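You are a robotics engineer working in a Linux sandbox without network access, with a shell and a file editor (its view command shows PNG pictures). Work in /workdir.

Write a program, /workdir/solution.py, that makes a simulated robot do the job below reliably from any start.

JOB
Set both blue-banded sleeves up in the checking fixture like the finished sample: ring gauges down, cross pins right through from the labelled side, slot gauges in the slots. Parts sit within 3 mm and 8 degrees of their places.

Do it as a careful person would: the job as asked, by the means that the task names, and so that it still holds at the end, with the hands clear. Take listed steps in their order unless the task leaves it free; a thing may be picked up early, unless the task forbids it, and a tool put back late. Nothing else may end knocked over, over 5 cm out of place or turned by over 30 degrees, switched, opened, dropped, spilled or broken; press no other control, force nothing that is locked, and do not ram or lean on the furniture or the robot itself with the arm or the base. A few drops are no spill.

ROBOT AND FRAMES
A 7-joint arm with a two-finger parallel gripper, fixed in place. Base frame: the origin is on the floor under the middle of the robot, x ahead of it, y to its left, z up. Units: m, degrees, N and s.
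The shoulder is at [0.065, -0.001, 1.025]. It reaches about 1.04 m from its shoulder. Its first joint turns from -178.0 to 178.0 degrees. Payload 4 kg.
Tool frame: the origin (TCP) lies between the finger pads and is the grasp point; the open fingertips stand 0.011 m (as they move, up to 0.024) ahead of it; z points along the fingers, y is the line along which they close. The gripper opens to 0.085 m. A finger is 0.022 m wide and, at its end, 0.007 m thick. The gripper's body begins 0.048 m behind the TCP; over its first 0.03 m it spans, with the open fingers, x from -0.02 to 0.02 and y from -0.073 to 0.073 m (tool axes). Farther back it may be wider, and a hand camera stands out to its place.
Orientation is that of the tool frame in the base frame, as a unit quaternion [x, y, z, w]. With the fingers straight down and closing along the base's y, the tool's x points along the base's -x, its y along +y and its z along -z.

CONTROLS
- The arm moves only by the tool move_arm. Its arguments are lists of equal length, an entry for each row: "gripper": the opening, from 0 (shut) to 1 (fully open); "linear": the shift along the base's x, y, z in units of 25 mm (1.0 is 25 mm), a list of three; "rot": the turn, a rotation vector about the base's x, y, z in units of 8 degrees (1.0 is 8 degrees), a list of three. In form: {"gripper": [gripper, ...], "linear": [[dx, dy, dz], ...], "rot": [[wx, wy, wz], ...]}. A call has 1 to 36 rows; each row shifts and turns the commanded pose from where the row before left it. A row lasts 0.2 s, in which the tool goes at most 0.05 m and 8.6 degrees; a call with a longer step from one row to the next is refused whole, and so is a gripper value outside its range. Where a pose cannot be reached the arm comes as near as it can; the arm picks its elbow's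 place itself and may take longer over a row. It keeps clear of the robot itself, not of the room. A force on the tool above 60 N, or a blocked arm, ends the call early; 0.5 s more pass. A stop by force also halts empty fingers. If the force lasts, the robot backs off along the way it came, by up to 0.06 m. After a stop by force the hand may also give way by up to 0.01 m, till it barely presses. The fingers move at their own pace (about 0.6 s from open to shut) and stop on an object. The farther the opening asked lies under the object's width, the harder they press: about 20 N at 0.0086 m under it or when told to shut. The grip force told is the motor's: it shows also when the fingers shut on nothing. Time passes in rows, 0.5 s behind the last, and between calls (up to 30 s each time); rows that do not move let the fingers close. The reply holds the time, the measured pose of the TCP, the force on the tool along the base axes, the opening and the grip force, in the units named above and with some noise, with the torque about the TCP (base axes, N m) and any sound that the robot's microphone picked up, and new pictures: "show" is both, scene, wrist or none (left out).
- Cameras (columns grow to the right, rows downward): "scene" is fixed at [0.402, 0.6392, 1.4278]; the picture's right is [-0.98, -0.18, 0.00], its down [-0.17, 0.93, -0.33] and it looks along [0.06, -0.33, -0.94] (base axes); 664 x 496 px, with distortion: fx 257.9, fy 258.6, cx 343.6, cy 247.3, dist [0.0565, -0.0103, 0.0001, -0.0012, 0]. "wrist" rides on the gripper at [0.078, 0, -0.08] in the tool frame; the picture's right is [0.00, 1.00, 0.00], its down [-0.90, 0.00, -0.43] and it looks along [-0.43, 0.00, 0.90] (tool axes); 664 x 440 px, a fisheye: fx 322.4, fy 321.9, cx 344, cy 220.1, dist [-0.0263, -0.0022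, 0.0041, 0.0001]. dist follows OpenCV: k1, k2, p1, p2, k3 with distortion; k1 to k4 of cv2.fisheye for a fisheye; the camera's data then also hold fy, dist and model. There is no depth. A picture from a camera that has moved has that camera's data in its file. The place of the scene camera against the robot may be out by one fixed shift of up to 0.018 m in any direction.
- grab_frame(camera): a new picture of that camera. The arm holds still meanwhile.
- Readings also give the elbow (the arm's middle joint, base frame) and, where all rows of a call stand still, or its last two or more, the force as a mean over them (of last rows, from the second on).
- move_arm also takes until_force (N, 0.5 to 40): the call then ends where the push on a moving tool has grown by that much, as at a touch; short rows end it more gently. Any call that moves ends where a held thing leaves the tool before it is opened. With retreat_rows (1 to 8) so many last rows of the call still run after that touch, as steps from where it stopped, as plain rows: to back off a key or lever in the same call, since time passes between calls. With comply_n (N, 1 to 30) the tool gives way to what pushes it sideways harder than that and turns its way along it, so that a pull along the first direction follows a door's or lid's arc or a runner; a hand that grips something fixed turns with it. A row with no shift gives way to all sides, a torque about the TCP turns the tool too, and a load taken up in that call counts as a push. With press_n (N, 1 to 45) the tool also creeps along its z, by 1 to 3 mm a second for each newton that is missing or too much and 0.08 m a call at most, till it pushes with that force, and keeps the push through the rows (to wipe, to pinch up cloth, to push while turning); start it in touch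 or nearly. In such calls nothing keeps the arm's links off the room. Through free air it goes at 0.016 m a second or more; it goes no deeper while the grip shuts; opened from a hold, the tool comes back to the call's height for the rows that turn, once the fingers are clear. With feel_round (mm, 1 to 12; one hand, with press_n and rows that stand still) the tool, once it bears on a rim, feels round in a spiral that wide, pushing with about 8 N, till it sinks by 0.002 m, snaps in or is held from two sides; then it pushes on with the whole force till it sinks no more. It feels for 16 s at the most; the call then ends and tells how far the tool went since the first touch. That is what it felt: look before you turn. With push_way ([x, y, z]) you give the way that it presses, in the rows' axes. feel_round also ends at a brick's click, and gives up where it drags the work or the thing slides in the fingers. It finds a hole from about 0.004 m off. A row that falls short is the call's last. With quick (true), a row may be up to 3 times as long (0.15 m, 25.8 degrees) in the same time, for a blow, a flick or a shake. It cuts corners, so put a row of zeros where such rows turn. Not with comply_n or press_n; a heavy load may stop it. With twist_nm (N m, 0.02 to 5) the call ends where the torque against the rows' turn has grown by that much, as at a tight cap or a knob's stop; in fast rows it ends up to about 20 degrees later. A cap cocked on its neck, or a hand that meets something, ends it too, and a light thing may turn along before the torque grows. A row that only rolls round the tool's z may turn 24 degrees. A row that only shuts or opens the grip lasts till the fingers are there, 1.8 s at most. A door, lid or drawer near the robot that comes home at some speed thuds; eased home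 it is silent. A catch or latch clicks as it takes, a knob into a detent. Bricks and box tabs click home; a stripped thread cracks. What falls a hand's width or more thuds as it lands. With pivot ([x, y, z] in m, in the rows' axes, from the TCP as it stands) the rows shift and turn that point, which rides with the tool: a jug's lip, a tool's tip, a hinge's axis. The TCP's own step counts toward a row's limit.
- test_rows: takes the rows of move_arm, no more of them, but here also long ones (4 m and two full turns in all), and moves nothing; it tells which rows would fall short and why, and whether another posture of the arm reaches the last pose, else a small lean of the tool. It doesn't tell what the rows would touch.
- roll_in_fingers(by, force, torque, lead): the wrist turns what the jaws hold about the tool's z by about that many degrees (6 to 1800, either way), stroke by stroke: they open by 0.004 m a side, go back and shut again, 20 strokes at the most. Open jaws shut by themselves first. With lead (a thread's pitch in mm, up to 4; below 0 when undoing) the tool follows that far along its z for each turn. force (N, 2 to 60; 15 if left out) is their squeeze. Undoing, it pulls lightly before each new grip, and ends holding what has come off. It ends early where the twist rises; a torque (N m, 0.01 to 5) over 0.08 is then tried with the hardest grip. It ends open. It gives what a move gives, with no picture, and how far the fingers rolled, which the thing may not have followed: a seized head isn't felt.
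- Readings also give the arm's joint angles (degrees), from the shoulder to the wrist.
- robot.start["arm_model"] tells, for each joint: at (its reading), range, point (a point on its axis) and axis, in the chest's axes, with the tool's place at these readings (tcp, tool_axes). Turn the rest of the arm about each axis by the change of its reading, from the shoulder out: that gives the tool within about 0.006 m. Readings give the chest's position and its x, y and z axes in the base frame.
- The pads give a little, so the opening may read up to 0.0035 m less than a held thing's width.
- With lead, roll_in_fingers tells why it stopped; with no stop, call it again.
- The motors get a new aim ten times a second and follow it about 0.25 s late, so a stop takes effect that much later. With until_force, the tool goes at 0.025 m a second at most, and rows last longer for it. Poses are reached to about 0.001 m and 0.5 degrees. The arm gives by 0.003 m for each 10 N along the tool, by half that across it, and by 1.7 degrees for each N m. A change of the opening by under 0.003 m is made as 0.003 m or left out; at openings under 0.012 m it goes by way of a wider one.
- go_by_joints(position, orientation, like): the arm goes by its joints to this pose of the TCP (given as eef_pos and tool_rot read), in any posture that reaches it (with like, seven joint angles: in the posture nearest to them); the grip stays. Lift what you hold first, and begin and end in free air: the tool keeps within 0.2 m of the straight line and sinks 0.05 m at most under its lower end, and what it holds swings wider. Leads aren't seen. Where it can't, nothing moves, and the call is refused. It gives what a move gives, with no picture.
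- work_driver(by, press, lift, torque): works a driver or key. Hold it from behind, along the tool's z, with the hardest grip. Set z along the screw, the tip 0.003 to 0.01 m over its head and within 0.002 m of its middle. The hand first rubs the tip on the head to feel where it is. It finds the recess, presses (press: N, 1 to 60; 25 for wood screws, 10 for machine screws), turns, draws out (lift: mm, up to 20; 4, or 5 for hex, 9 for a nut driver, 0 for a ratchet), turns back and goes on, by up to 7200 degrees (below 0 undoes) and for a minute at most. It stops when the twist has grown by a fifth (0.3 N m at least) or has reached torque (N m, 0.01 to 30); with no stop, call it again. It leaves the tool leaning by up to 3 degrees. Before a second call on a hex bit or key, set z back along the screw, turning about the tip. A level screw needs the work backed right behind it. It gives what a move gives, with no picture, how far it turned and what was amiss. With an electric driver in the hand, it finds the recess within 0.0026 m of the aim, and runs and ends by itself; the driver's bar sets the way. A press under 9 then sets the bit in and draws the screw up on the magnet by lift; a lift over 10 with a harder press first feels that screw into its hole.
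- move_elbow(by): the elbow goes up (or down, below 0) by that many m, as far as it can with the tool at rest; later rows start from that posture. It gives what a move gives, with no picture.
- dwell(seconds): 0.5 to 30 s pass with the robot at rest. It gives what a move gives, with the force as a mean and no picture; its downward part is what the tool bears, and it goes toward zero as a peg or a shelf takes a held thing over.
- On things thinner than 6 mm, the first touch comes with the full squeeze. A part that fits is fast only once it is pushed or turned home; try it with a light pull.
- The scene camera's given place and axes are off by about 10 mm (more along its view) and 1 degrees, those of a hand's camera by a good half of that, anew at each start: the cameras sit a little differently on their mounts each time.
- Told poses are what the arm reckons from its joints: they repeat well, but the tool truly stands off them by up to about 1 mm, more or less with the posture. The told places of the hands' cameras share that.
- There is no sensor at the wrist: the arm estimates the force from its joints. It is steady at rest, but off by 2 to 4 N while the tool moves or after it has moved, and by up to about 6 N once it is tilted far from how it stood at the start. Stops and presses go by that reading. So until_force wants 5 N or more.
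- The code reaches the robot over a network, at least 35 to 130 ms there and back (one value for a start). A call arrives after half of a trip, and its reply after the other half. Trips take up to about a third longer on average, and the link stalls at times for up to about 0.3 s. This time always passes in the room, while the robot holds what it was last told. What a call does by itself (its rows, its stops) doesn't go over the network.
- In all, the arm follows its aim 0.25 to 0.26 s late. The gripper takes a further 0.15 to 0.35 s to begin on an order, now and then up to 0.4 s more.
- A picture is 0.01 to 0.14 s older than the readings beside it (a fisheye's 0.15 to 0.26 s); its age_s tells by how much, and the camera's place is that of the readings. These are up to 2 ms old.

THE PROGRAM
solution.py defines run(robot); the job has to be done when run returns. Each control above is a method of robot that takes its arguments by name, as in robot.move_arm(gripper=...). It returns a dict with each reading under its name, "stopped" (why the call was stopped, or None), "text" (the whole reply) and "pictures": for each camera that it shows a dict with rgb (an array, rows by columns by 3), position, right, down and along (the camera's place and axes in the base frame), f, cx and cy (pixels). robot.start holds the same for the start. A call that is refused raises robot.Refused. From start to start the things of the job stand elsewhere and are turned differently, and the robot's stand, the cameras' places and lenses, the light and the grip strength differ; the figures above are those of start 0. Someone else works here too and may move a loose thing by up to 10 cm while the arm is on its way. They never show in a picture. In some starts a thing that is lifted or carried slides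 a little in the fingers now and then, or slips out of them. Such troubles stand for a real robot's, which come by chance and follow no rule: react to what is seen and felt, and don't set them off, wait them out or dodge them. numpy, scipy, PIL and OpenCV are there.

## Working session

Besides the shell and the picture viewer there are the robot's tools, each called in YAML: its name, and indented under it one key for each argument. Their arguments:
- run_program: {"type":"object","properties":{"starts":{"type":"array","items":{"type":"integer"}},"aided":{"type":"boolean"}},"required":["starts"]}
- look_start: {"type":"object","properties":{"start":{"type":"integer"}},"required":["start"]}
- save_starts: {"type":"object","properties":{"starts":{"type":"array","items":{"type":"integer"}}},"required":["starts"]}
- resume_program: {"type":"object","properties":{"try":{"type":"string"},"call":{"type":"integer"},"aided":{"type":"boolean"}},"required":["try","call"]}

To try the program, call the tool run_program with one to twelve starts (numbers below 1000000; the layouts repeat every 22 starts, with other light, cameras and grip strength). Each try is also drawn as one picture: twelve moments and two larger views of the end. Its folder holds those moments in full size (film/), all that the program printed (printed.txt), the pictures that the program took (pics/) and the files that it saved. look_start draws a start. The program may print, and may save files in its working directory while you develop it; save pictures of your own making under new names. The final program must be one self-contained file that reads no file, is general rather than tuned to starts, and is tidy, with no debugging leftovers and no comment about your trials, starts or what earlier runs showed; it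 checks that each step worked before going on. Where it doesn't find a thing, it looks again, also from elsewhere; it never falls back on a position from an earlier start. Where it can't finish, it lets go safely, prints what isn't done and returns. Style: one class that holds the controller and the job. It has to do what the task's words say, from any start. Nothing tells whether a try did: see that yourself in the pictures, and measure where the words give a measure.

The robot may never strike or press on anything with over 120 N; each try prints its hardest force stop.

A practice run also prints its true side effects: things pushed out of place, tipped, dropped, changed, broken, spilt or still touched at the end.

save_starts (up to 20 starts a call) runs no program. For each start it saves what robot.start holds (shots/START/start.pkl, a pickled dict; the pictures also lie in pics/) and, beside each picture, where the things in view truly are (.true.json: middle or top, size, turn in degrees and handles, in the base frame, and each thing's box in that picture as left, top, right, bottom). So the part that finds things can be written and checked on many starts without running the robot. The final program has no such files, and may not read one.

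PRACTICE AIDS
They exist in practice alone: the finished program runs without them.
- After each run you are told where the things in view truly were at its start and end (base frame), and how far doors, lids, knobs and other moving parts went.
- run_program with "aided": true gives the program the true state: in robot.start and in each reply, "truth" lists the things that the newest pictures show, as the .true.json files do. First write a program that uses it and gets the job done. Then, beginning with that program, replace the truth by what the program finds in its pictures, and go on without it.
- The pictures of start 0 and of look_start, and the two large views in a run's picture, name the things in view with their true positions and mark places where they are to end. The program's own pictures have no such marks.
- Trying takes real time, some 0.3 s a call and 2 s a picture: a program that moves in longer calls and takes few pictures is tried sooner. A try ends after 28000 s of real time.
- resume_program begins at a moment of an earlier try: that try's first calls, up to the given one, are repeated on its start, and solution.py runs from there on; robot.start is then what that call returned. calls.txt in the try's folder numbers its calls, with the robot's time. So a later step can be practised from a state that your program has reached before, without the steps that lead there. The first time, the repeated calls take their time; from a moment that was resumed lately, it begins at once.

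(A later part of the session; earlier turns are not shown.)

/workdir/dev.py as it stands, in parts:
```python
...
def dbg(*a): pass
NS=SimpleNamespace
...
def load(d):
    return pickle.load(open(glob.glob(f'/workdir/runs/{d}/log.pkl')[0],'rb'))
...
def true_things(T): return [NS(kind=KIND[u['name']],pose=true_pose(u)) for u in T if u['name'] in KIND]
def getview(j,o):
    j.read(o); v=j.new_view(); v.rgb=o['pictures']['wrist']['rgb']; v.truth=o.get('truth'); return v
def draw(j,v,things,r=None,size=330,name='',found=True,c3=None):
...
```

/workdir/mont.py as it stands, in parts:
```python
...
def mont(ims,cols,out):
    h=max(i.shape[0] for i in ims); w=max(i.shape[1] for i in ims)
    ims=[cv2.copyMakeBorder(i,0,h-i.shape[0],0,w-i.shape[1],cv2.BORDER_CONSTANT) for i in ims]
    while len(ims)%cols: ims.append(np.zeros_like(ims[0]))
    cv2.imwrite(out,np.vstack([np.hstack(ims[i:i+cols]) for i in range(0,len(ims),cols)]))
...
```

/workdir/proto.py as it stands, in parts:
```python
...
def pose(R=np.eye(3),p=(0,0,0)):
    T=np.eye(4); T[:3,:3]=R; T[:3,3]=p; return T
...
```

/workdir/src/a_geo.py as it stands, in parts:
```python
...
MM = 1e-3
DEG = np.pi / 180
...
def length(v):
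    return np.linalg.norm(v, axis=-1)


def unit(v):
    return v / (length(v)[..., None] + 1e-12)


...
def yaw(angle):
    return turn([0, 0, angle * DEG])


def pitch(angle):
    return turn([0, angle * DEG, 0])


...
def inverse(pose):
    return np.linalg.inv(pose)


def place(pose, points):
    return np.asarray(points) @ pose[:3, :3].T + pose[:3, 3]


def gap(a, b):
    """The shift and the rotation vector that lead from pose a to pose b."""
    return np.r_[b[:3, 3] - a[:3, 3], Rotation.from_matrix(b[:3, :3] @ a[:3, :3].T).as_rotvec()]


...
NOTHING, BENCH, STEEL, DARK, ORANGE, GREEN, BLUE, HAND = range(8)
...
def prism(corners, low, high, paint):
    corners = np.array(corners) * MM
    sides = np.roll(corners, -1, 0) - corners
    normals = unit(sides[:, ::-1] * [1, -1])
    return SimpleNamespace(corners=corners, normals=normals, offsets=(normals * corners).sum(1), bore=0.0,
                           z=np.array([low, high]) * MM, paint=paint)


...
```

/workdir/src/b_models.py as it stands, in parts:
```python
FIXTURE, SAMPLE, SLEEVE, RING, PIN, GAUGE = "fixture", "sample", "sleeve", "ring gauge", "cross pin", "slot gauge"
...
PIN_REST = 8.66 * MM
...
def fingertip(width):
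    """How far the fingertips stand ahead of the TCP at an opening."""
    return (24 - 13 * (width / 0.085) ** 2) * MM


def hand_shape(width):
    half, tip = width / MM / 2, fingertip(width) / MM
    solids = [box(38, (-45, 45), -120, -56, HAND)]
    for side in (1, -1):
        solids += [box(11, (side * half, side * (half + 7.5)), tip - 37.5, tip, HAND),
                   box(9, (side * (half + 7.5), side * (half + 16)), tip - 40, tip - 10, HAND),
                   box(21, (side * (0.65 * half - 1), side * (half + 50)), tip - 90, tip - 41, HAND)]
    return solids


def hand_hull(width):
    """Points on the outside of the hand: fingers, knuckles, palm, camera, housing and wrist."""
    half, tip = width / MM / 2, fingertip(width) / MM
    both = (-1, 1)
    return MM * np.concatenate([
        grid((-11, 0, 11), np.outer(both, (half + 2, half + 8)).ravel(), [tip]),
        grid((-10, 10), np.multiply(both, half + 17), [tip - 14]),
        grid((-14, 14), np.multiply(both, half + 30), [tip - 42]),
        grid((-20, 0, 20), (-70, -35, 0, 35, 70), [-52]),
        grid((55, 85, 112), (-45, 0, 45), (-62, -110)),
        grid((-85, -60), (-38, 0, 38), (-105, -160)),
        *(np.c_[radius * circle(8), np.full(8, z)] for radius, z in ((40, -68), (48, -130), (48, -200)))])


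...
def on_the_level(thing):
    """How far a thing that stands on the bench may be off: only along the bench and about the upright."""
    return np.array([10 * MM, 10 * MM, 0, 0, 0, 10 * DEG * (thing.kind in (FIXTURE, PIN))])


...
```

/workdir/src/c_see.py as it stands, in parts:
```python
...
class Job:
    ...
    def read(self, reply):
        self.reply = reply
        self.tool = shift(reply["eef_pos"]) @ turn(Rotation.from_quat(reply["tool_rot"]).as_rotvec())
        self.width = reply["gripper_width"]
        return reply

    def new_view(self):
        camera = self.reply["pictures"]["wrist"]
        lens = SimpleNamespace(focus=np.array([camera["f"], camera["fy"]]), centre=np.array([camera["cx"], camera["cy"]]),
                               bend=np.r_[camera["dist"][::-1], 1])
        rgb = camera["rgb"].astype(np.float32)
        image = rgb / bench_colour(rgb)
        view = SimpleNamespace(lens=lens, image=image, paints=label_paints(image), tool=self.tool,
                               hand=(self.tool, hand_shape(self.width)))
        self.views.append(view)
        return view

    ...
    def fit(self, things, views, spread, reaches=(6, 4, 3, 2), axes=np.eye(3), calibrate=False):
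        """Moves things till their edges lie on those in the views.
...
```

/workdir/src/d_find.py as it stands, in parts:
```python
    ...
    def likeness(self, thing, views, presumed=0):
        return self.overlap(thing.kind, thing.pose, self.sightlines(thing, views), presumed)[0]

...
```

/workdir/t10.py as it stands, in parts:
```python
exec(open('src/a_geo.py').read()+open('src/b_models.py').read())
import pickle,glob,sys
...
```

```bash
cd /workdir; cat dev.py; cat proto.py; cat x_survey.py; cat t15.py; cat t18.py; cat show.py
```

```text
import glob,pickle,sys,time,os
exec(''.join(open(f).read() for f in sorted(glob.glob('/workdir/src/*.py'))))
from mont import *
np.set_printoptions(suppress=True,precision=2,linewidth=200)
def dbg(*a): pass
NS=SimpleNamespace
KIND={'checking fixture':FIXTURE,'blue-banded sleeve':SLEEVE,'ring gauge':RING,'cross pin':PIN,'slot gauge':GAUGE}
def load(d):
    return pickle.load(open(glob.glob(f'/workdir/runs/{d}/log.pkl')[0],'rb'))
def true_pose(u):
    k=KIND[u['name']]; c=np.array(u['centre'],float); T=yaw(u['yaw'])
    if k==PIN: return shift(c+[0,0,.00066 if c[2]<.744 else 0])@T@turn([-np.pi/2,0,0])@shift([0,0,-.022])
    return shift(c-[0,0,u['size'][2]/2 if c[2]>.769 else c[2]-.735])@T
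def true_things(T): return [NS(kind=KIND[u['name']],pose=true_pose(u)) for u in T if u['name'] in KIND]
def getview(j,o):
    j.read(o); v=j.new_view(); v.rgb=o['pictures']['wrist']['rgb']; v.truth=o.get('truth'); return v
def draw(j,v,things,r=None,size=330,name='',found=True,c3=None):
    cam=v.tool@j.mount; c3=things[0].pose[:3,3] if c3 is None else c3; c=project(v.lens,place(inverse(cam),c3))
    if r is None: r=0.065*322/length(c3-cam[:3,3])
    z=size/2/r; M=np.array([[z,0,z*(r-c[0])],[0,z,z*(r-c[1])]],float)
    o=cv2.warpAffine(np.clip(v.image[:,:,::-1]*200,0,255).astype(np.uint8),M,(size,size),flags=cv2.INTER_CUBIC)
    for t in things:
        e=find_edges(v,cam,t.pose,SHAPES[t.kind],j.surroundings(t,v),2)
        for p in (e.pixels-c+r)*z: cv2.circle(o,(int(p[0]*16),int(p[1]*16)),12,(255,0,255),-1,cv2.LINE_AA,4)
    cv2.putText(o,str(name),(5,18),0,0.5,(0,0,255),1); return o
def flat(t): return np.array([20*MM,20*MM,0,0,0,0.5 if t.kind in(FIXTURE,PIN) else 0])
import numpy as np, cv2
from types import SimpleNamespace as NS
from scipy.spatial.transform import Rotation
np.set_printoptions(suppress=True,precision=2,linewidth=200)
MM=1e-3
def dbg(*a): pass
def unit(v): return v/np.linalg.norm(v,axis=-1,keepdims=True)
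def turn(v): return Rotation.from_rotvec(v).as_matrix()
def rz(a): return turn([0,0,np.radians(a)])
def ry(a): return turn([0,np.radians(a),0])
def pose(R=np.eye(3),p=(0,0,0)):
    T=np.eye(4); T[:3,:3]=R; T[:3,3]=p; return T
def inv(T): return pose(T[:3,:3].T,-T[:3,:3].T@T[:3,3])
def wrap(a,n=360): return (a+n/2)%n-n/2
def rotvec(R): return Rotation.from_matrix(R).as_rotvec()
DOWN=np.diag([1.,-1,-1])
def hand(h,t=0): return rz(h)@DOWN@ry(t)
def shift(T,d): return pose(T[:3,:3],T[:3,3]+d)
UP=np.array([0,0,1.])
def tip(w): return (11+13*(1-(w/0.085)**2))*MM
class Job:
    def __init__(s,robot):
        s.robot=robot; s.truth=[]; s.note(robot.start); s.aim=s.tool.copy(); s.g=1.0
        s.sh=np.array([0.065,0,1.025])
    def note(s,o):
        s.o=o; s.tool=pose(Rotation.from_quat(o['tool_rot']).as_matrix(),o['eef_pos'])
        if o.get('pictures'):
            for t in o.get('truth',[]):
                m=[u for u in s.truth if u['name']==t['name']]
                d=[np.linalg.norm(np.subtract(u['centre'],t['centre'])) for u in m]
                if d and min(d)<0.02: m[np.argmin(d)].update(t)
                else: s.truth.append(dict(t))
    def az(s,T): return np.degrees(np.arctan2(*(T[:2,3]-s.sh[:2])[::-1]))
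    def follow(s,poses,**kw):
        for i in range(0,len(poses),36):
            P=[s.aim]+poses[i:i+36]
            lin=[list((b[:3,3]-a[:3,3])/0.025) for a,b in zip(P,P[1:])]
            rot=[list(np.degrees(rotvec(b[:3,:3]@a[:3,:3].T))/8) for a,b in zip(P,P[1:])]
            k=dict(kw)
            if i+36<len(poses): k.pop('show',None)
            s.note(s.robot.move_arm(gripper=[s.g]*len(lin),linear=lin,rot=rot,**k)); s.aim=P[-1]
            if s.o['stopped'] or 'out of reach' in s.o['text']:
                dbg('STOP',s.o['stopped'],'reach' if 'out of reach' in s.o['text'] else ''); s.aim=s.tool.copy(); return False
            e=s.tool[:3,3]-s.aim[:3,3]; k=1 if np.linalg.norm(e)>1.5*MM else 0.6
            s.aim=pose(turn(k*rotvec(s.tool[:3,:3]@s.aim[:3,:3].T))@s.aim[:3,:3],s.aim[:3,3]+k*e)
        return True
    def line(s,a,b,step=0.03,deg=6):
        d=b[:3,3]-a[:3,3]; w=rotvec(b[:3,:3]@a[:3,:3].T)
        n=int(max(1,np.ceil(np.linalg.norm(d)/step),np.ceil(np.degrees(np.linalg.norm(w))/deg)))
        return [pose(turn(w*k/n)@a[:3,:3],a[:3,3]+d*k/n) for k in range(1,n+1)]
    def split(s,T):
        z=T[:3,2]; c=np.cross(-UP,z); n=np.linalg.norm(c); lean=c/(n+1e-12)*np.arctan2(n,-z[2])
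        x=turn(-lean)@T[:3,0]; a=s.az(T)
        return np.r_[a,np.linalg.norm(T[:2,3]-s.sh[:2]),T[2,3],wrap(np.degrees(np.arctan2(x[1],x[0]))-a),rz(-a)@lean]
    def join(s,c): return pose(rz(c[0])@turn(c[4:])@hand(c[3]),np.r_[s.sh[:2],c[2]]+rz(c[0])@[c[1],0,0])
    def arc(s,a,b):
        A,B=s.split(a),s.split(b); j=s.o['joint angles']; A[3]=wrap(A[3]-j[6])+j[6]
        n=int(np.ceil(max(1,(np.linalg.norm(b[:3,3]-a[:3,3])*1.2)/0.04,(abs(B[0]+B[3]-A[0]-A[3])+np.degrees(np.linalg.norm(B[4:]-A[4:])))/7.5)))
        return [s.join(A+(B-A)*k/n) for k in range(1,n+1)]
    def travel(s,T,z=0.9,look=False):
        a=shift(s.aim,UP*max(0,z-s.aim[2,3])); b=shift(T,UP*max(0,z-T[2,3]))
        P=s.line(s.aim,a)+s.arc(a,b)+s.line(b,T)
        return s.follow(P+[T]*2*look,**(dict(show='wrist') if look else {}))
    def go(s,T,step=0.02,look=False,**kw):
        if look: kw['show']='wrist'
        return s.follow(s.line(s.aim,T,step,kw.pop('deg',6))+[T]*2*look,**kw)
    def grip(s,w,look=False,n=4):
        s.g=min(1,w/0.085); s.follow([s.aim]*n,**(dict(show='wrist') if look else {}))
    def rep(s,name,T=None,kind=None):
        o=s.o; e='' if T is None else ('err',(s.tool[:3,3]-T[:3,3])/MM,np.degrees(rotvec(s.tool[:3,:3]@T[:3,:3].T)))
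        t=[(u['centre'],u['yaw'],u['tilt']) for u in o.get('truth',[]) if u['name']==kind and np.linalg.norm(u['centre']-s.tool[:3,3])<0.12]
        dbg(name,*e,'F',o['force'],'w',o['gripper_width'],o['grip_force'],'q',np.round(o['joint angles']).astype(int),t,*[l for l in o['text'].split('\n') if 'sound' in l or 'heard' in l])
    def settle(s,T):
        for i in range(3):
            e=T[:3,3]-s.tool[:3,3]
            if np.linalg.norm(e)<0.5*MM: break
            s.follow([T]*2)
        s.rep(' settle%d'%i,T)
    def check(s,u0,H,name):
        t=[u for u in s.o.get('truth',[]) if u['name']==u0['name']]
        c=(s.tool@H@s.off)[:3,3]
        u=min(t,key=lambda u:np.linalg.norm(u['centre']-c),default=None)
        if u is None: dbg('SLIDE',name,'gone'); return
        d=(u['centre']-c)@s.tool[:3,:3]/MM
        if np.linalg.norm(d)>1.5 or u['tilt']>1: dbg('SLIDE',name,u['name'],d,u['tilt'],u['yaw'],s.o['gripper_width'])
    def find(s,kind,F):
        c=[u for u in s.truth if u['name']==kind and not u.get('used') and abs(u['foot_top_z'][0]-0.735)<0.002]
        u=min(c,key=lambda u:np.linalg.norm(u['centre']-F[:3,3])); u['used']=1; return u
    def pick(s,u,T,width,z,heading=None):
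        """T: part frame; z: tip height over the bench"""
        c0=list(u['centre']); y0=u['yaw']
        r=np.linalg.norm(T[:2,3]-s.sh[:2]); t=np.degrees(np.arcsin(max(0,r-0.70)/0.3095))
        if (inv(s.F)@T)[1,3]>0.15: heading=s.split(s.F)[0]*0+np.degrees(np.arctan2(s.F[1,1],s.F[0,1])); t=max(t+5,15)
        R=hand(s.az(T) if heading is None else heading,t)
        G=pose(R,np.r_[T[:2,3],0.735+z+0.011*np.sin(np.radians(t))]-R[:,2]*tip(width))
        if t: G[:2,3]+=R[:2,2]*0.008
        s.g=min(1,(width+0.022)/0.085)
        s.travel(shift(G,-R[:,2]*0.07),look=True); s.rep('hover',None,u['name'])
        n=min([v for v in s.o['truth'] if v['name']==u['name']],key=lambda v:np.linalg.norm(np.subtract(v['centre'],c0)))
        d=np.subtract(n['centre'],c0)
        if np.linalg.norm(d)>0.003:
            dbg('MOVED',u['name'],d,n['yaw']-y0); M=pose(p=n['centre'])@pose(rz(n['yaw']-y0))@pose(p=-np.array(c0)); u.update(n)
            return s.pick(u,M@T,width,z,None if heading is None else heading+n['yaw']-y0)
        s.off=inv(T)@pose(p=c0)
        s.go(shift(G,-R[:,2]*0.01)); s.go(G,0.003,until_force=8); s.rep('down',G)
        s.grip(0,True,5); s.rep('shut',G,u['name'])
        H=inv(s.tool)@T
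        s.go(shift(s.aim,UP*0.06),look=True); s.rep('lifted',None,u['name']); s.check(u,H,'lifted')
        return H
    def release(s,width,kind):
        s.grip(width+0.016,True); s.rep('open',None,kind)
        s.go(shift(s.aim,-s.aim[:3,2]*0.07),look=True); s.rep('away',None,kind)
    def run(s):
        for a in (0,30,60,90):
            s.travel(pose(hand(a,20),np.r_[s.sh[:2],1.02]+rz(a)@[0.55,0,0]),look=True)
        f=[u for u in s.truth if u['name']=='checking fixture'][0]
        F=pose(rz(f['yaw']),f['centre'][:2]+[0.735]); s.F=F; posts=[F@pose(p=[x,0,0.016]) for x in (-0.05,0.05)]
        at=lambda u,z=0.735:pose(rz(u['yaw']),u['centre'][:2]+[z])
        def best(P,H):
            C=[P@pose(rz(a))@inv(H) for a in (0,90,180,270)]
            return min(C,key=lambda T:abs(s.split(T)[3]))
        for kind,w,z,h in (('blue-banded sleeve',0.034,0.026,0.05),('ring gauge',0.056,0.002,0.058)):
            for P in posts:
                u=s.find(kind,P); H=s.pick(u,at(u),w,z); G=best(P,H)
                s.travel(shift(G,UP*(h+0.02)),0.92,look=True); s.rep('above',shift(G,UP*(h+0.02)),kind); s.check(u,H,'above')
                s.go(shift(G,UP*(h+0.004)),0.008); s.settle(shift(G,UP*(h+0.004)))
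                s.go(shift(s.aim,-UP*0.016),0.002,until_force=10,look=True); s.rep('entered',G,kind)
                s.go(shift(s.aim,-UP*(s.tool[2,3]-G[2,3]+0.004)),0.004,until_force=10); s.rep('seated',G)
                s.release(w,kind)
        for P in posts:
            u=s.find('cross pin',P); T=pose(rz(u['yaw']+90),u['centre'])@pose(p=[-0.022,0,0]); T[2,3]=0.735+0.00866
            H=s.pick(u,T,0.02,0.0015,u['yaw']+90); G=P@pose(rz(90),[0,-0.0345,0.037])@inv(H); y=F[:3,1]
            s.travel(shift(G,-y*0.06),0.9,look=True); s.rep('before',shift(G,-y*0.06),'cross pin'); s.check(u,H,'before')
            s.go(shift(G,-y*0.048),0.008); s.settle(shift(G,-y*0.048))
            s.go(shift(s.aim,y*0.02),0.002,until_force=10,look=True); s.rep('entered',G,'cross pin')
            s.go(shift(s.aim,y*((G[:3,3]-s.tool[:3,3])@y+0.003)),0.003,until_force=10); s.rep('seated',G)
            s.release(0.02,'cross pin')
        for P in posts:
            u=s.find('slot gauge',P); H=s.pick(u,at(u),0.024,0.0125); S=P@pose(rz(20),[0,0,0.051]); G=best(S,H)
            s.travel(shift(G,UP*0.025),0.92,look=True); s.rep('above',shift(G,UP*0.025),'slot gauge'); s.check(u,H,'above')
            s.go(shift(G,UP*0.011),0.008); s.settle(shift(G,UP*0.011))
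            s.go(shift(s.aim,-UP*0.016),0.001,until_force=7,look=True); s.rep('touched',G,'slot gauge')
            for k in range(8):
                c=(s.tool@H)[:3,3]; T=pose(p=c)@pose(rz(-5))@pose(p=-c)@s.aim
                s.go(T,deg=1,press_n=7,push_way=[0,0,-1]); s.rep(' turn',G); dbg(s.o['ft_torque'])
                if s.tool[2,3]<G[2,3]+0.0015: break
            s.release(0.024,'slot gauge')
        s.go(shift(s.aim,UP*0.1),look=True)
def run(robot): Job(robot).run()

np.set_printoptions(suppress=True,precision=2,linewidth=200)
def run(robot):
    j=Job(robot); j.get_bearings(); F=j.fixture.pose
    for x,y in ((0.12,-0.05),(0.32,-0.05),(0.25,0.12),(0,0.15),(-0.25,0.12),(-0.32,-0.05),(-0.12,-0.05)):
        t=place(F,[x,y,0]); j.look_at(t,bearing(t-j.shoulder),25,0.32)
    for h,t,d in ((40,45,.2),(120,0,.2),(0,20,.18),(-120,0,.2)):
        j.look_at(place(F,0.03*UP),bearing(F[:3,1])+h,t,d)
from dev import *
import dev
def bearings(d):
    L=load(d); j=Job(NS(start=L[0][2])); V=[getview(j,o) for n,kw,o in L[1:] if o.get('pictures')]
    t=time.time(); p=j.spot_plate(V[0],j.shoulder[2]-np.arange(0.16,0.42,0.015)); t=time.time()-t
    f=NS(kind=FIXTURE,pose=p); j.fit([f],V[:1],lambda _:np.array([.02,.02,.02,0,0,.2]),(8,6,4,3,2)); j.fixture=f; j.bench=f.pose[2,3]; j.things=[f]
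    if f.pose[:3,1]@(f.pose[:3,3]-j.shoulder)<0: f.pose=f.pose@yaw(180)
    for k in (2,4,6): j.fit([f],V[:k],on_the_level,(14,10,7,5,3),calibrate=True)
    T={}
    for v in V[:13]:
        for u in v.truth or []: T[(u['name'],tuple(u['centre']))]=u
    print(d,'plate t',round(t,1),j.mount[:3,3]*1e3,round(j.bench*1e3,2),'label',[round(j.lettering(s,V[:6]),3) for s in(-1,1)])
    return j,V,true_things(T.values()),T
if __name__=='__main__':
  for d in sys.argv[1:]:
    j,V,TT,T=bearings(d); t0=time.time(); W=V[:13]
    for kind in [SAMPLE,SLEEVE,RING,PIN,GAUGE]:
        S=j.spots(kind,W,False); R=[j.recognise(kind,p,W,False) for p in S]; R=sorted([r for r in R if r],key=lambda r:-r.score); out=[]; seen=[]
        for r in R:
            if any(length(mark_of(r)-mark_of(q))<0.02 for q in seen): continue
            seen.append(r)
            t=min([t for t in TT if t.kind==kind or kind==SAMPLE],key=lambda t:length(t.pose[:3,3]-r.pose[:3,3]))
            out.append('%.2f+%.2f e%.1f a%.0f'%(r.likeness,r.support,length(t.pose[:3,3]-r.pose[:3,3])*1e3,angle_between(t.pose[:3,2],r.pose[:3,2])))
            if kind==SLEEVE and r.score>1:
                h,s=j.sleeve_turn(r,W); out[-1]+=' [%.1f %.2f %.1f %.2f]'%(wrap(h.argmax()*1.5+bearing(r.pose[:3,0])-bearing(t.pose[:3,0]),90),h.max()-np.median(h),wrap(s.argmax()*1.5+bearing(r.pose[:3,0])-bearing(t.pose[:3,0]),90),s.max()-np.median(s))
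        if kind==SAMPLE: j.things+=seen[:1]
        print('  ',kind[:6],len(S),' | '.join(out))
    print('  t',round(time.time()-t0,1))
from dev import *
L=load('004_start1'); j=Job(NS(start=L[0][1]))
W,P,st,DIM=pickle.load(open('cal2.pkl','rb')); j.mount=st.M
ims=[]
for n,o in L[-4:]:
    v=getview(j,o); cam=v.tool@j.mount; px=grid(np.arange(664),np.arange(440)).astype(float)
    m=(cast([v.hand],cam[:3,3],unproject(v.lens,px)@cam[:3,:3].T)[1]>0).reshape(664,440).T
    im=np.clip(v.rgb[:,:,::-1].astype(float)**0.7*5.5,0,255).astype(np.uint8).copy(); cv2.drawContours(im,cv2.findContours(m.astype(np.uint8),cv2.RETR_LIST,cv2.CHAIN_APPROX_NONE)[0],-1,(255,0,255),1); ims.append(im[200:])
    print(o['gripper_width'])
mont(ims,2,'v/a.png')
import pickle,sys,cv2,numpy as np,glob
from mont import *
d=glob.glob('runs/'+sys.argv[1]+'*')[0]
L=pickle.load(open(d+'/log.pkl','rb'))
ims=[]
crop_=len(sys.argv)>3
for i in eval(sys.argv[2]):
    while not L[i][2].get('pictures'): i+=1
    im=L[i][2]['pictures']['wrist']['rgb'][:,:,::-1].copy()
    if crop_:
        x0,x1,y0,y1,z=eval(sys.argv[3]); im=cv2.resize(im[y0:y1,x0:x1],None,fx=z,fy=z,interpolation=cv2.INTER_CUBIC)
    cv2.putText(im,str(i),(5,20),0,0.6,(255,0,255),2); ims.append(im)
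mont(ims,max(1,1400//ims[0].shape[1]),'v/a.png')
```

View /workdir/start0/pics/000_scene.png

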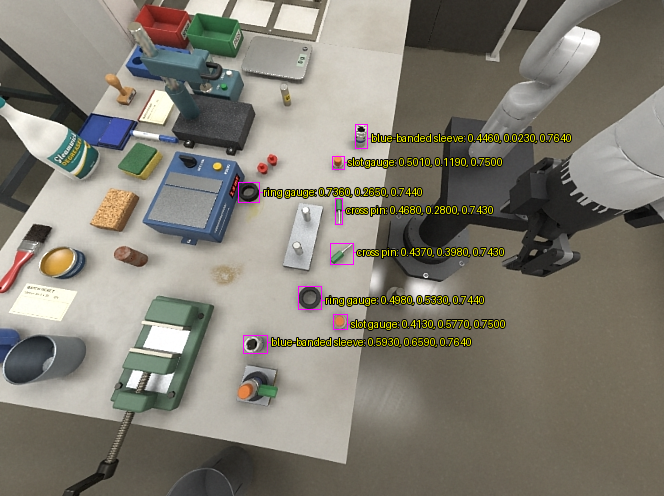

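```bash
cd /workdir; sed -i "s/j=Job(NS(start=L\[0\]\[1\]))/j=Job(NS(start=pickle.load(open('shots\/1\/start.pkl','rb'))))/" t18.py; python3 t18.py; cat mont.py
```

```text
0.0
0.0208
0.0428
0.0853
import pickle,sys,cv2,numpy as np
def mont(ims,cols,out):
    h=max(i.shape[0] for i in ims); w=max(i.shape[1] for i in ims)
    ims=[cv2.copyMakeBorder(i,0,h-i.shape[0],0,w-i.shape[1],cv2.BORDER_CONSTANT) for i in ims]
    while len(ims)%cols: ims.append(np.zeros_like(ims[0]))
    cv2.imwrite(out,np.vstack([np.hstack(ims[i:i+cols]) for i in range(0,len(ims),cols)]))
def crop(im,c,r,z,name=''):
    M=np.array([[z,0,z*(r-c[0])],[0,z,z*(r-c[1])]],float)
    o=cv2.warpAffine(im,M,(int(2*r*z),int(2*r*z)),flags=cv2.INTER_CUBIC)
    cv2.putText(o,name,(5,20),0,0.6,(255,0,255),2); return o
```

View /workdir/v/a.png

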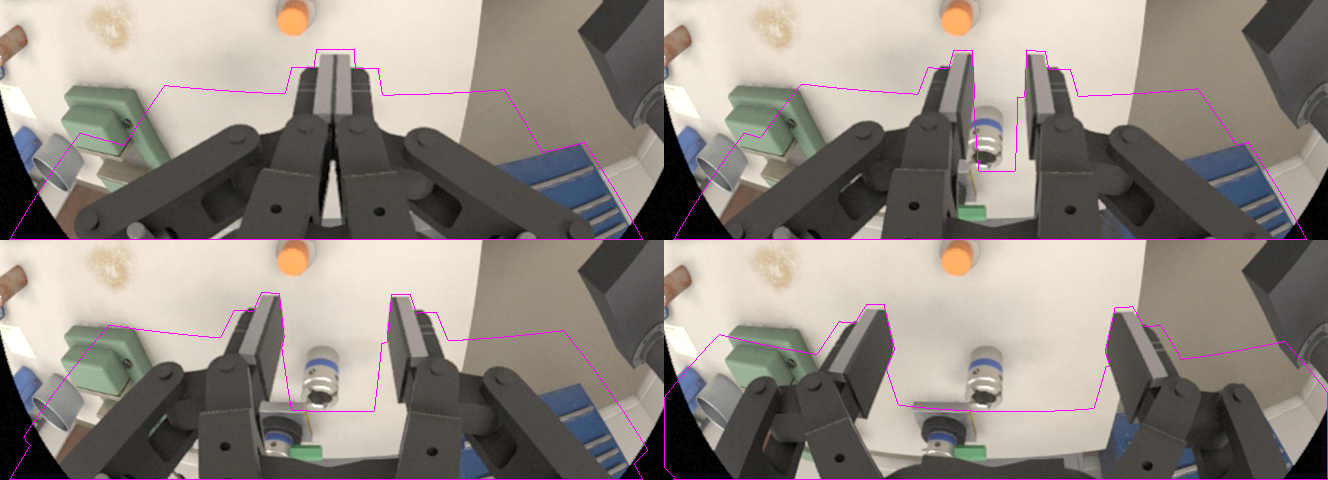

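```bash
cd /workdir; python3 - <<'E'
import re
s=open('src/b_models.py').read()
a=s.index('def hand_shape'); b=s.index('def hand_hull')
s=s[:a]+'''def hand_body(tool, width):
    """The palm, links and fingers as the camera sees them, drawn in the plane in which they move."""
    half, tip = width / MM / 2, fingertip(width) / MM
    solids = [prism([(-40, -130), (40, -130), (40, -64), (-40, -64)], -21, 21, HAND)]
    for start, end, thickness, breadth in (
            ((half + 3.7, tip), (half + 3.7, tip - 38), 3.9, 11.3),
            ((half + 10, tip - 9), (half + 10, tip - 45), 6, 8),
            ((half + 1, tip - 42), (half + 31, tip - 49), 6.5, 13.5),
            ((half + 7.5, tip - 44), (13, -78), 6.5, 20),
            ((half + 24, tip - 48), (56 + half / 5, -64 - half / 1.8), 7.5, 13),
            ((28, -76), (56 + half / 5, -62 - half / 1.8), 12, 10)):
        for side in (1, -1):
            a, b = np.multiply([start, end], (side, 1))
            aside = unit(b - a)[::-1] * [1, -1] * thickness
            solids.append(prism([a + aside, b + aside, b - aside, a - aside], -breadth, breadth, HAND))
    return tool @ pitch(90) @ yaw(90), solids


'''+s[b:]
open('src/b_models.py','w').write(s)
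s=open('src/c_see.py').read()
s=s.replace("hand=(self.tool, hand_shape(self.width))","hand=hand_body(self.tool, self.width)")
open('src/c_see.py','w').write(s)
E
python3 t18.py
```

```text
0.0
0.0208
0.0428
0.0853
```

View /workdir/v/a.png

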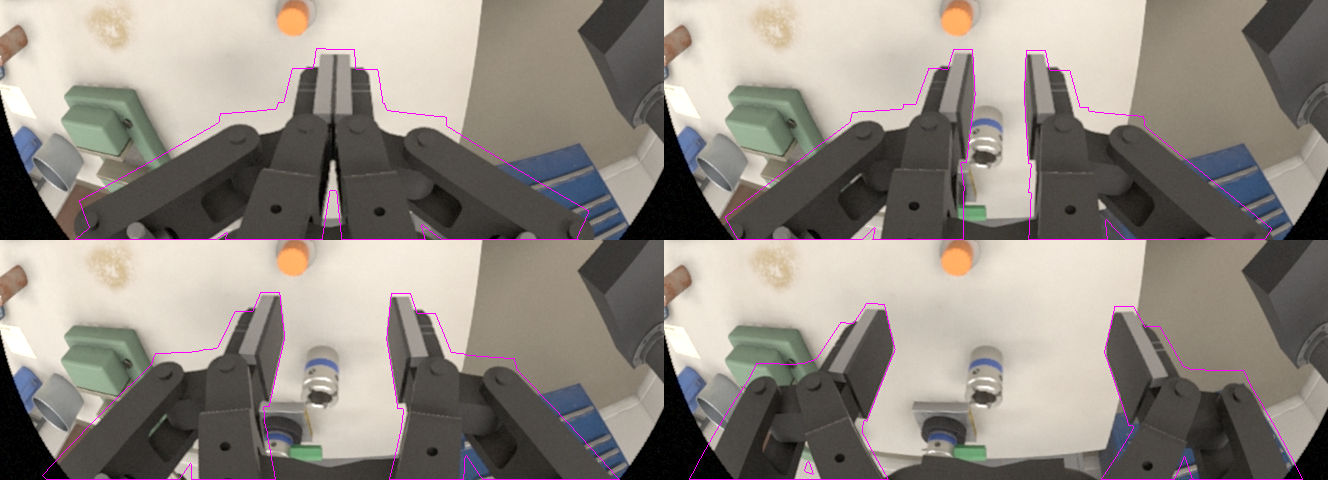

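```bash
cd /workdir; sed -i 's/-21, 21, HAND)\]/-32, 32, HAND)]/; s/((half + 1, tip - 42), (half + 31, tip - 49), 6.5, 13.5)/((half + 1, tip - 45), (half + 30, tip - 52), 6.5, 13.5)/; s/((half + 24, tip - 48), (56/((half + 24, tip - 50), (56/' src/b_models.py; python3 t18.py >/dev/null; cp v/a.png v/b.png; grep -n "above\|before\|SLIDE" runs/008_start3/dbg.txt | cut -c1-150; ls runs; ls runs/008_start3
```

```text
5:[10 31s] above err [ 0.04 -0.18 -0.1 ] [-0.2  -0.14  0.22] F [-0.3, 0.5, -1.8] w 0.0339 34.3 q [ 40  58 -17  47  15  76  21] [([0.516, 0.473, 0.85],
15:[21 57s] above err [ 0.14 -0.35  0.4 ] [-0.11  0.2  -0.04] F [0.5, 1.2, -3.4] w 0.0346 33.7 q [ 38  53  -3  57   8  66 -44] [([0.586, 0.402, 0.85],
26:[34 81s] SLIDE lifted ring gauge [ 0.06  1.54 -0.29] 0 39.0 0.0557
27:[35 84s] above err [0.23 0.13 0.8 ] [-0.07  0.09  0.1 ] F [-1.5, 0.7, -2.5] w 0.0557 34.1 q [ 41  58 -14  47  12  75   8] [([0.517, 0.474, 0.839], 
37:[46 109s] above err [-0.26 -0.    0.2 ] [ 0.11  0.04 -0.16] F [-0.7, 0.5, -1.8] w 0.0547 33.8 q [35 59 -8 46  7 75 -7] [([0.586, 0.403, 0.831], -45
38:[46 109s] SLIDE above ring gauge [-0.45  0.5   7.2 ] 0 -45.0 0.0547
49:[56 132s] SLIDE lifted cross pin [ 0.27 -1.45 -0.8 ] 0 162.0 0.0195
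50:[57 139s] before err [ 0.05  0.04 -0.04] [ 0.2   0.03 -0.06] F [0.2, 0.3, -0.7] w 0.0195 34.0 q [ 40  49 -12  79  11  53  -9] [([0.464, 0.423, 0.78
60:[71 167s] before err [ 0.11 -0.62  0.26] [-0.11 -0.02  0.35] F [-1.8, 0.5, -1.3] w 0.0192 33.9 q [ 30  50 -11  77  11  54   2] [([0.536, 0.352, 0.7
70:[81 188s] SLIDE lifted slot gauge [ 0.48  1.33 -1.  ] 0 -78.0 0.024
71:[82 191s] above err [-0.28  0.23  0.5 ] [ 0.44 -0.01  0.3 ] F [0.5, 0.5, -0.4] w 0.024 33.7 q [ 44  57  -6  48   5  75 -23] [([0.516, 0.474, 0.843]
91:[97 223s] above err [-0.11  0.03 -0.1 ] [0.13 0.14 0.02] F [-0.7, -0.3, -1.5] w 0.024 33.5 q [35 58 -8 46  7 76  2] [([0.517, 0.475, 0.817], -140.0
002_start1
003_start1
004_start1
005_start0
005_start10
005_start11
005_start15
005_start2
005_start3
005_start4
005_start5
005_start6
005_start7
005_start8
005_start9
006_start1
007_start0
008_start1
008_start2
008_start3
008_start4
008_start5
008_start6
009_start0
009_start12
009_start13
009_start9
calls.txt
dbg.txt
film
film.png
log.pkl
pics
printed.txt
solution.py
```

```bash
cd /workdir; python3 show.py 008_start3 "[10,21,35,46,57,71,82,63]" "(170,510,60,400,1.0)"
```

```text
(no output)
```

View /workdir/v/a.png

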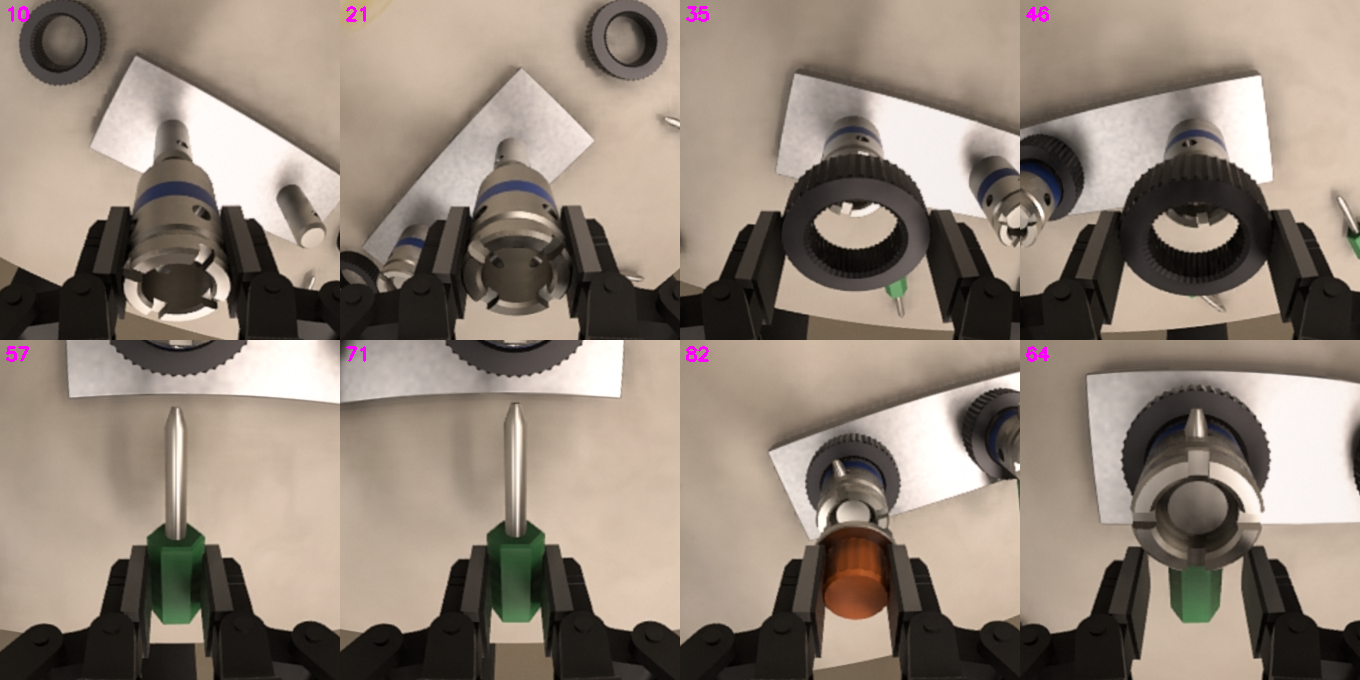

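```bash
cd /workdir; cat > t19.py <<'E'
# calibrate on aided prototype runs; collect in-hand views
from dev import *
import re
out={}
for d in ['007_start0']+['008_start%d'%k for k in range(1,7)]:
    L=load(d); j=Job(NS(start=L[0][2])); tags={}
    for l in open(f'runs/{d}/dbg.txt'):
        m=re.match(r'\[(\d+) \d+s\] (\w+)',l)
        if m and m[2]!='SLIDE': tags[int(m[1])]=m[2]
    V={i:getview(j,o) for i,(n,kw,o) in enumerate(L) if i and o.get('pictures')}
    for i,v in V.items(): v.width=L[i][2]['gripper_width']; v.tag=tags.get(i,'sweep')
    first=[v for i,v in V.items() if i<=min(k for k,t in tags.items() if t=='hover')]
    T={}
    for v in first:
        for u in v.truth or []: T[(u['name'],tuple(u['centre']))]=u
    th=true_things(T.values()); j.things=th; j.bench=0.735
    P0=[t.pose.copy() for t in th]
    for k in range(2): j.fit(th,first,lambda t:on_the_level(t)*0.04,(14,10,7,5,3,2),calibrate=True)
    print(d,j.mount[:3,3]*1e3,j.bench*1e3,[round(t.support,2) for t in th])
    out[d]=(j.mount,j.bench,V,L[0][2])
pickle.dump(out,open('inhand.pkl','wb'))
print({i:v.tag for i,v in V.items()})
E
python3 t19.py
```

```text
bash:  2690 Killed                     python3 t19.py
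```

```bash
cd /workdir; free -m; cat /sys/fs/cgroup/memory.max 2>/dev/null; df -h . | tail -1; du -sh runs; python3 - <<'E'
s=open('t19.py').read()
s=s.replace("out[d]=(j.mount,j.bench,V,L[0][2])","out[d]=(j.mount,j.bench,{i:(v.tag,L[i][2]) for i,v in V.items()},L[0][2])")
open('t19.py','w').write(s)
E
rm -f inhand.pkl; python3 t19.py
```

```text
               total        used        free      shared  buff/cache   available
Mem:            3984         225        3862          13          39        3758
Swap:              0           0           0
/dev/vda        252G  4.4G   77G   6% /
960M	runs
007_start0 [ 67.14  -0.09 -73.76] 731.5211555752992 [np.float64(0.89), np.float64(0.7), np.float64(0.68), np.float64(0.75), np.float64(0.85), np.float64(0.76), np.float64(0.69), np.float64(0.82), np.float64(0.8)]
008_start1 [ 74.31   2.72 -82.98] 734.3066695224468 [np.float64(0.89), np.float64(0.7), np.float64(0.71), np.float64(0.84), np.float64(0.87), np.float64(0.66), np.float64(0.74), np.float64(0.79), np.float64(0.84)]
008_start2 [ 74.17   1.03 -74.04] 737.5680625938451 [np.float64(0.88), np.float64(0.62), np.float64(0.72), np.float64(0.79), np.float64(0.91), np.float64(0.64), np.float64(0.65), np.float64(0.76), np.float64(0.84)]
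008_start3 [ 75.08  -0.05 -74.43] 733.8717354770761 [np.float64(0.86), np.float64(0.62), np.float64(0.66), np.float64(0.81), np.float64(0.88), np.float64(0.74), np.float64(0.74), np.float64(0.82), np.float64(0.8)]
008_start4 [ 74.54   1.89 -73.66] 735.5718217955833 [np.float64(0.9), np.float64(0.73), np.float64(0.66), np.float64(0.82), np.float64(0.92), np.float64(0.77), np.float64(0.76), np.float64(0.84), np.float64(0.9)]
008_start5 [ 75.85   3.76 -82.95] 734.2057916952768 [np.float64(0.85), np.float64(0.67), np.float64(0.74), np.float64(0.81), np.float64(0.88), np.float64(0.61), np.float64(0.72), np.float64(0.79), np.float64(0.81)]
008_start6 [ 76.02   2.65 -80.68] 735.6042348624949 [np.float64(0.92), np.float64(0.66), np.float64(0.73), np.float64(0.83), np.float64(0.92), np.float64(0.71), np.float64(0.71), np.float64(0.82), np.float64(0.88)]
{1: 'sweep', 2: 'sweep', 3: 'sweep', 4: 'sweep', 5: 'hover', 8: 'shut', 9: 'lifted', 10: 'above', 12: 'entered', 14: 'open', 15: 'away', 16: 'hover', 19: 'shut', 20: 'lifted', 21: 'above', 24: 'entered', 26: 'open', 27: 'away', 28: 'hover', 31: 'shut', 32: 'lifted', 33: 'above', 37: 'entered', 39: 'open', 40: 'away', 41: 'hover', 44: 'shut', 45: 'lifted', 46: 'above', 50: 'entered', 52: 'open', 53: 'away', 54: 'hover', 57: 'shut', 58: 'lifted', 59: 'before', 62: 'entered', 64: 'open', 65: 'away', 66: 'hover', 69: 'shut', 70: 'lifted', 71: 'before', 76: 'entered', 78: 'open', 79: 'away', 80: 'hover', 83: 'shut', 84: 'lifted', 85: 'above', 87: 'touched', 92: 'open', 93: 'away', 94: 'hover', 97: 'shut', 98: 'lifted', 99: 'above', 101: 'touched', 107: 'open', 108: 'away', 109: 'sweep'}
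```

```bash
cd /workdir; python3 - <<'E'
s=open('dev.py').read()
s=s.replace("sorted(glob.glob('/workdir/src/*.py'))))","sorted(glob.glob('/workdir/src/*.py'))).replace('if calibrate:','if np.any(calibrate):'))")
open('dev.py','w').write(s)
s=open('t19.py').read()
s=s.replace("calibrate=True","calibrate=np.array([1,1,1,1,1,1,0.])").replace("[round(t.support,2) for t in th]","np.array([t.support for t in th])")
open('t19.py','w').write(s)
E
python3 t19.py | head -7
cat > t20.py <<'E'
from dev import *
D=pickle.load(open('inhand.pkl','rb'))
ims=[]
for d,(M,b,V,st) in D.items():
    j=Job(NS(start=st)); j.mount=M; j.bench=b
    ks=sorted(V)
    for n,i in enumerate(ks):
        tag,o=V[i]
        if tag!='shut': continue
        j.read(o); tt=min(true_things(o['truth']),key=lambda t:length(t.pose[:3,3]-j.tool[:3,3]))
        if sys.argv[1] not in tt.kind: continue
        G=inverse(j.tool)@tt.pose
        G[1,3]=0
        if tt.kind==PIN: G[2,3]=j.tool[2,3]-0.735-PIN_REST
        for k in ks[n:n+3]:
            tag,o=V[k]; v=getview(j,o)
            if o['gripper_width']<0.01: continue
            t=NS(kind=tt.kind,pose=j.tool@G)
            j.things=[]
            j.fit([t],[v],lambda _:np.array([5*MM,1*MM,5*MM,1*DEG,8*DEG,1*DEG]),(12,8,6,4,3,2),axes=j.tool[:3,:3])
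            tr=min([u for u in true_things(o['truth']) if u.kind==t.kind],key=lambda u:length(u.pose[:3,3]-t.pose[:3,3]))
            ch=gap(G,inverse(j.tool)@t.pose)
            print(d[-1],k,tag[:4],'sup %.2f like %.2f'%(t.support,j.likeness(t,[v])),'moved',ch[:3]*1e3,ch[3:]/DEG,'err',(t.pose[:3,3]-tr.pose[:3,3])@j.tool[:3,:3]*1e3)
            if tag in('above','before'): ims.append(draw(j,v,[t],r=150 if t.kind==PIN else 100,name=f'{d[-1]} {k}',c3=place(t.pose,[0,0,.02])))
mont(ims[:12],4,'v/a.png')
E
python3 t20.py pin
```

```text
007_start0 [ 68.67  -0.06 -76.81] 734.9999999999536 [0.88 0.71 0.68 0.75 0.85 0.77 0.69 0.81 0.8 ]
008_start1 [ 74.13   2.69 -83.79] 734.9999999998925 [0.89 0.7  0.71 0.85 0.87 0.67 0.74 0.8  0.84]
008_start2 [ 73.55   1.02 -71.43] 735.0000000000289 [0.88 0.62 0.72 0.79 0.91 0.64 0.65 0.76 0.84]
008_start3 [ 74.81  -0.13 -75.76] 734.9999999998721 [0.86 0.62 0.66 0.81 0.88 0.73 0.74 0.82 0.8 ]
008_start4 [ 74.6    1.95 -72.98] 735.0000000001108 [0.9  0.74 0.67 0.82 0.92 0.76 0.76 0.83 0.9 ]
008_start5 [ 75.66   3.74 -83.92] 734.9999999998792 [0.85 0.67 0.74 0.81 0.88 0.61 0.73 0.79 0.81]
008_start6 [ 76.17   2.71 -79.95] 735.0000000000506 [0.92 0.66 0.73 0.82 0.92 0.71 0.72 0.82 0.88]
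0 59 shut sup 0.44 like 0.69 moved [0.48 0.91 2.08] [ 0.03 -3.   -0.05] err [0.48 1.5  2.08]
0 60 lift sup 0.60 like 0.70 moved [0.55 1.02 2.07] [-0.06 -2.96 -0.08] err [0.04 1.12 2.71]
0 61 befo sup 0.53 like 0.71 moved [1.89 1.04 0.19] [-0.06 -0.65 -0.17] err [2.12 1.1  0.64]
1 53 shut sup 0.48 like 0.66 moved [ 0.14 -0.04  2.01] [-0.01 -3.02  0.6 ] err [ 0.14 -0.13  2.01]
1 54 lift sup 0.52 like 0.68 moved [ 1.68 -0.07 -0.48] [-0.    2.87  0.13] err [ 2.   -0.01 -0.14]
1 55 befo sup 0.51 like 0.67 moved [ 0.65 -0.13  1.18] [-0.06 -0.21 -0.72] err [-0.09 -0.19  0.72]
1 64 shut sup 0.40 like 0.63 moved [-0.54 -0.12  2.98] [-0.04 -3.99  0.07] err [-0.54  0.22  2.98]
1 65 lift sup 0.53 like 0.62 moved [ 1.31 -0.17  0.23] [ 0.01  2.67 -0.06] err [ 0.88 -0.62 -0.43]
1 66 befo sup 0.53 like 0.67 moved [ 0.17 -0.23  1.78] [-0.01 -1.77 -0.83] err [-0.39  0.17  0.92]
2 57 shut sup 0.41 like 0.66 moved [0.42 0.33 0.99] [ 0.01 -1.1   0.34] err [0.42 0.36 0.99]
2 58 lift sup 0.54 like 0.66 moved [ 2.07  0.24 -1.64] [0.01 5.5  0.29] err [ 2.26  0.53 -1.3 ]
2 59 befo sup 0.54 like 0.69 moved [-0.68  0.12  2.35] [-0.02 -3.37 -0.58] err [-1.28  0.22  2.69]
2 70 shut sup 0.48 like 0.62 moved [-0.5   0.46  2.14] [-0.07 -2.94  0.71] err [-0.5   0.93  2.14]
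2 71 lift sup 0.55 like 0.57 moved [ 2.44  0.27 -2.  ] [-0.    5.92  0.16] err [ 2.45  0.2  -2.66]
2 73 befo sup 0.52 like 0.72 moved [-0.66  0.08  2.73] [-0.12 -5.11 -0.51] err [-1.12 -0.32  1.76]
3 55 shut sup 0.48 like 0.64 moved [-2.14  0.87  2.39] [-0.01 -2.86  0.79] err [-2.14  1.45  2.74]
3 56 lift sup 0.54 like 0.61 moved [ 1.4   0.59 -2.85] [-0.05  7.21 -0.01] err [ 1.77  1.37 -2.7 ]
3 57 befo sup 0.48 like 0.61 moved [-2.14  0.62  2.25] [ 0.04 -2.98 -0.93] err [-1.07  0.12  2.29]
3 69 shut sup 0.40 like 0.42 moved [0.55 0.52 1.4 ] [ 0.06 -1.92 -0.35] err [0.55 0.39 1.4 ]
3 70 lift sup 0.50 like 0.47 moved [ 2.03  0.6  -1.06] [ 0.01  3.78 -0.16] err [ 1.08  0.17 -0.62]
3 71 befo sup 0.48 like 0.65 moved [0.22 0.64 1.79] [ 0.05 -2.55 -0.72] err [-0.53  0.14  1.53]
4 57 shut sup 0.58 like 0.71 moved [-1.14  0.35  1.68] [ 0.04 -2.72  0.43] err [-1.14  0.27  1.68]
4 58 lift sup 0.66 like 0.74 moved [-1.28  0.3   1.88] [-0.02 -3.54 -0.53] err [-1.73 -0.    1.82]
4 59 befo sup 0.63 like 0.76 moved [-0.79  0.33  1.25] [-0.08 -2.12 -0.33] err [-1.16  0.59  0.99]
4 71 shut sup 0.50 like 0.61 moved [-1.63  0.54  2.65] [-0.08 -4.51  0.72] err [-1.63  0.42  2.99]
4 72 lift sup 0.54 like 0.63 moved [-1.51  0.42  2.47] [-0.01 -3.82  0.79] err [-1.3   0.69  2.61]
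4 73 befo sup 0.62 like 0.76 moved [-1.14  0.24  1.99] [ 0.06 -2.89 -0.64] err [-2.18  0.21  1.73]
5 60 shut sup 0.50 like 0.66 moved [0.   0.15 2.27] [ 0.05 -3.14 -0.11] err [0.   0.31 2.27]
5 61 lift sup 0.57 like 0.71 moved [0.92 0.26 0.81] [0.03 1.41 0.33] err [1.05 0.35 0.45]
5 62 befo sup 0.57 like 0.73 moved [-0.07  0.06  2.35] [-0.17 -4.08 -0.4 ] err [-0.15 -0.49  1.7 ]
5 71 shut sup 0.52 like 0.70 moved [0.14 0.17 1.26] [-0.02 -1.02 -0.08] err [0.14 0.5  1.6 ]
5 72 lift sup 0.57 like 0.69 moved [-0.45  0.09  1.95] [-0.04 -2.89 -0.82] err [-1.08  0.17  1.89]
5 73 befo sup 0.54 like 0.69 moved [-0.27  0.14  1.77] [-0.01 -1.12 -0.67] err [0.2  0.1  1.91]
6 57 shut sup 0.47 like 0.67 moved [-0.45  0.5   2.42] [ 0.07 -3.96 -0.34] err [-0.45 -0.49  2.42]
6 58 lift sup 0.68 like 0.67 moved [0.19 0.64 1.67] [ 0.02 -2.61 -0.38] err [-0.55 -0.08  1.41]
6 59 befo sup 0.58 like 0.73 moved [0.03 0.65 1.97] [-0.02 -2.84 -0.51] err [-0.11 -0.28  1.21]
6 69 shut sup 0.47 like 0.64 moved [-0.22  0.67  1.55] [-0.03 -2.54 -0.72] err [-0.22  1.72  1.55]
6 70 lift sup 0.58 like 0.66 moved [-0.51  0.68  1.93] [ 0.07 -2.96 -0.7 ] err [-0.41  1.81  1.37]
```

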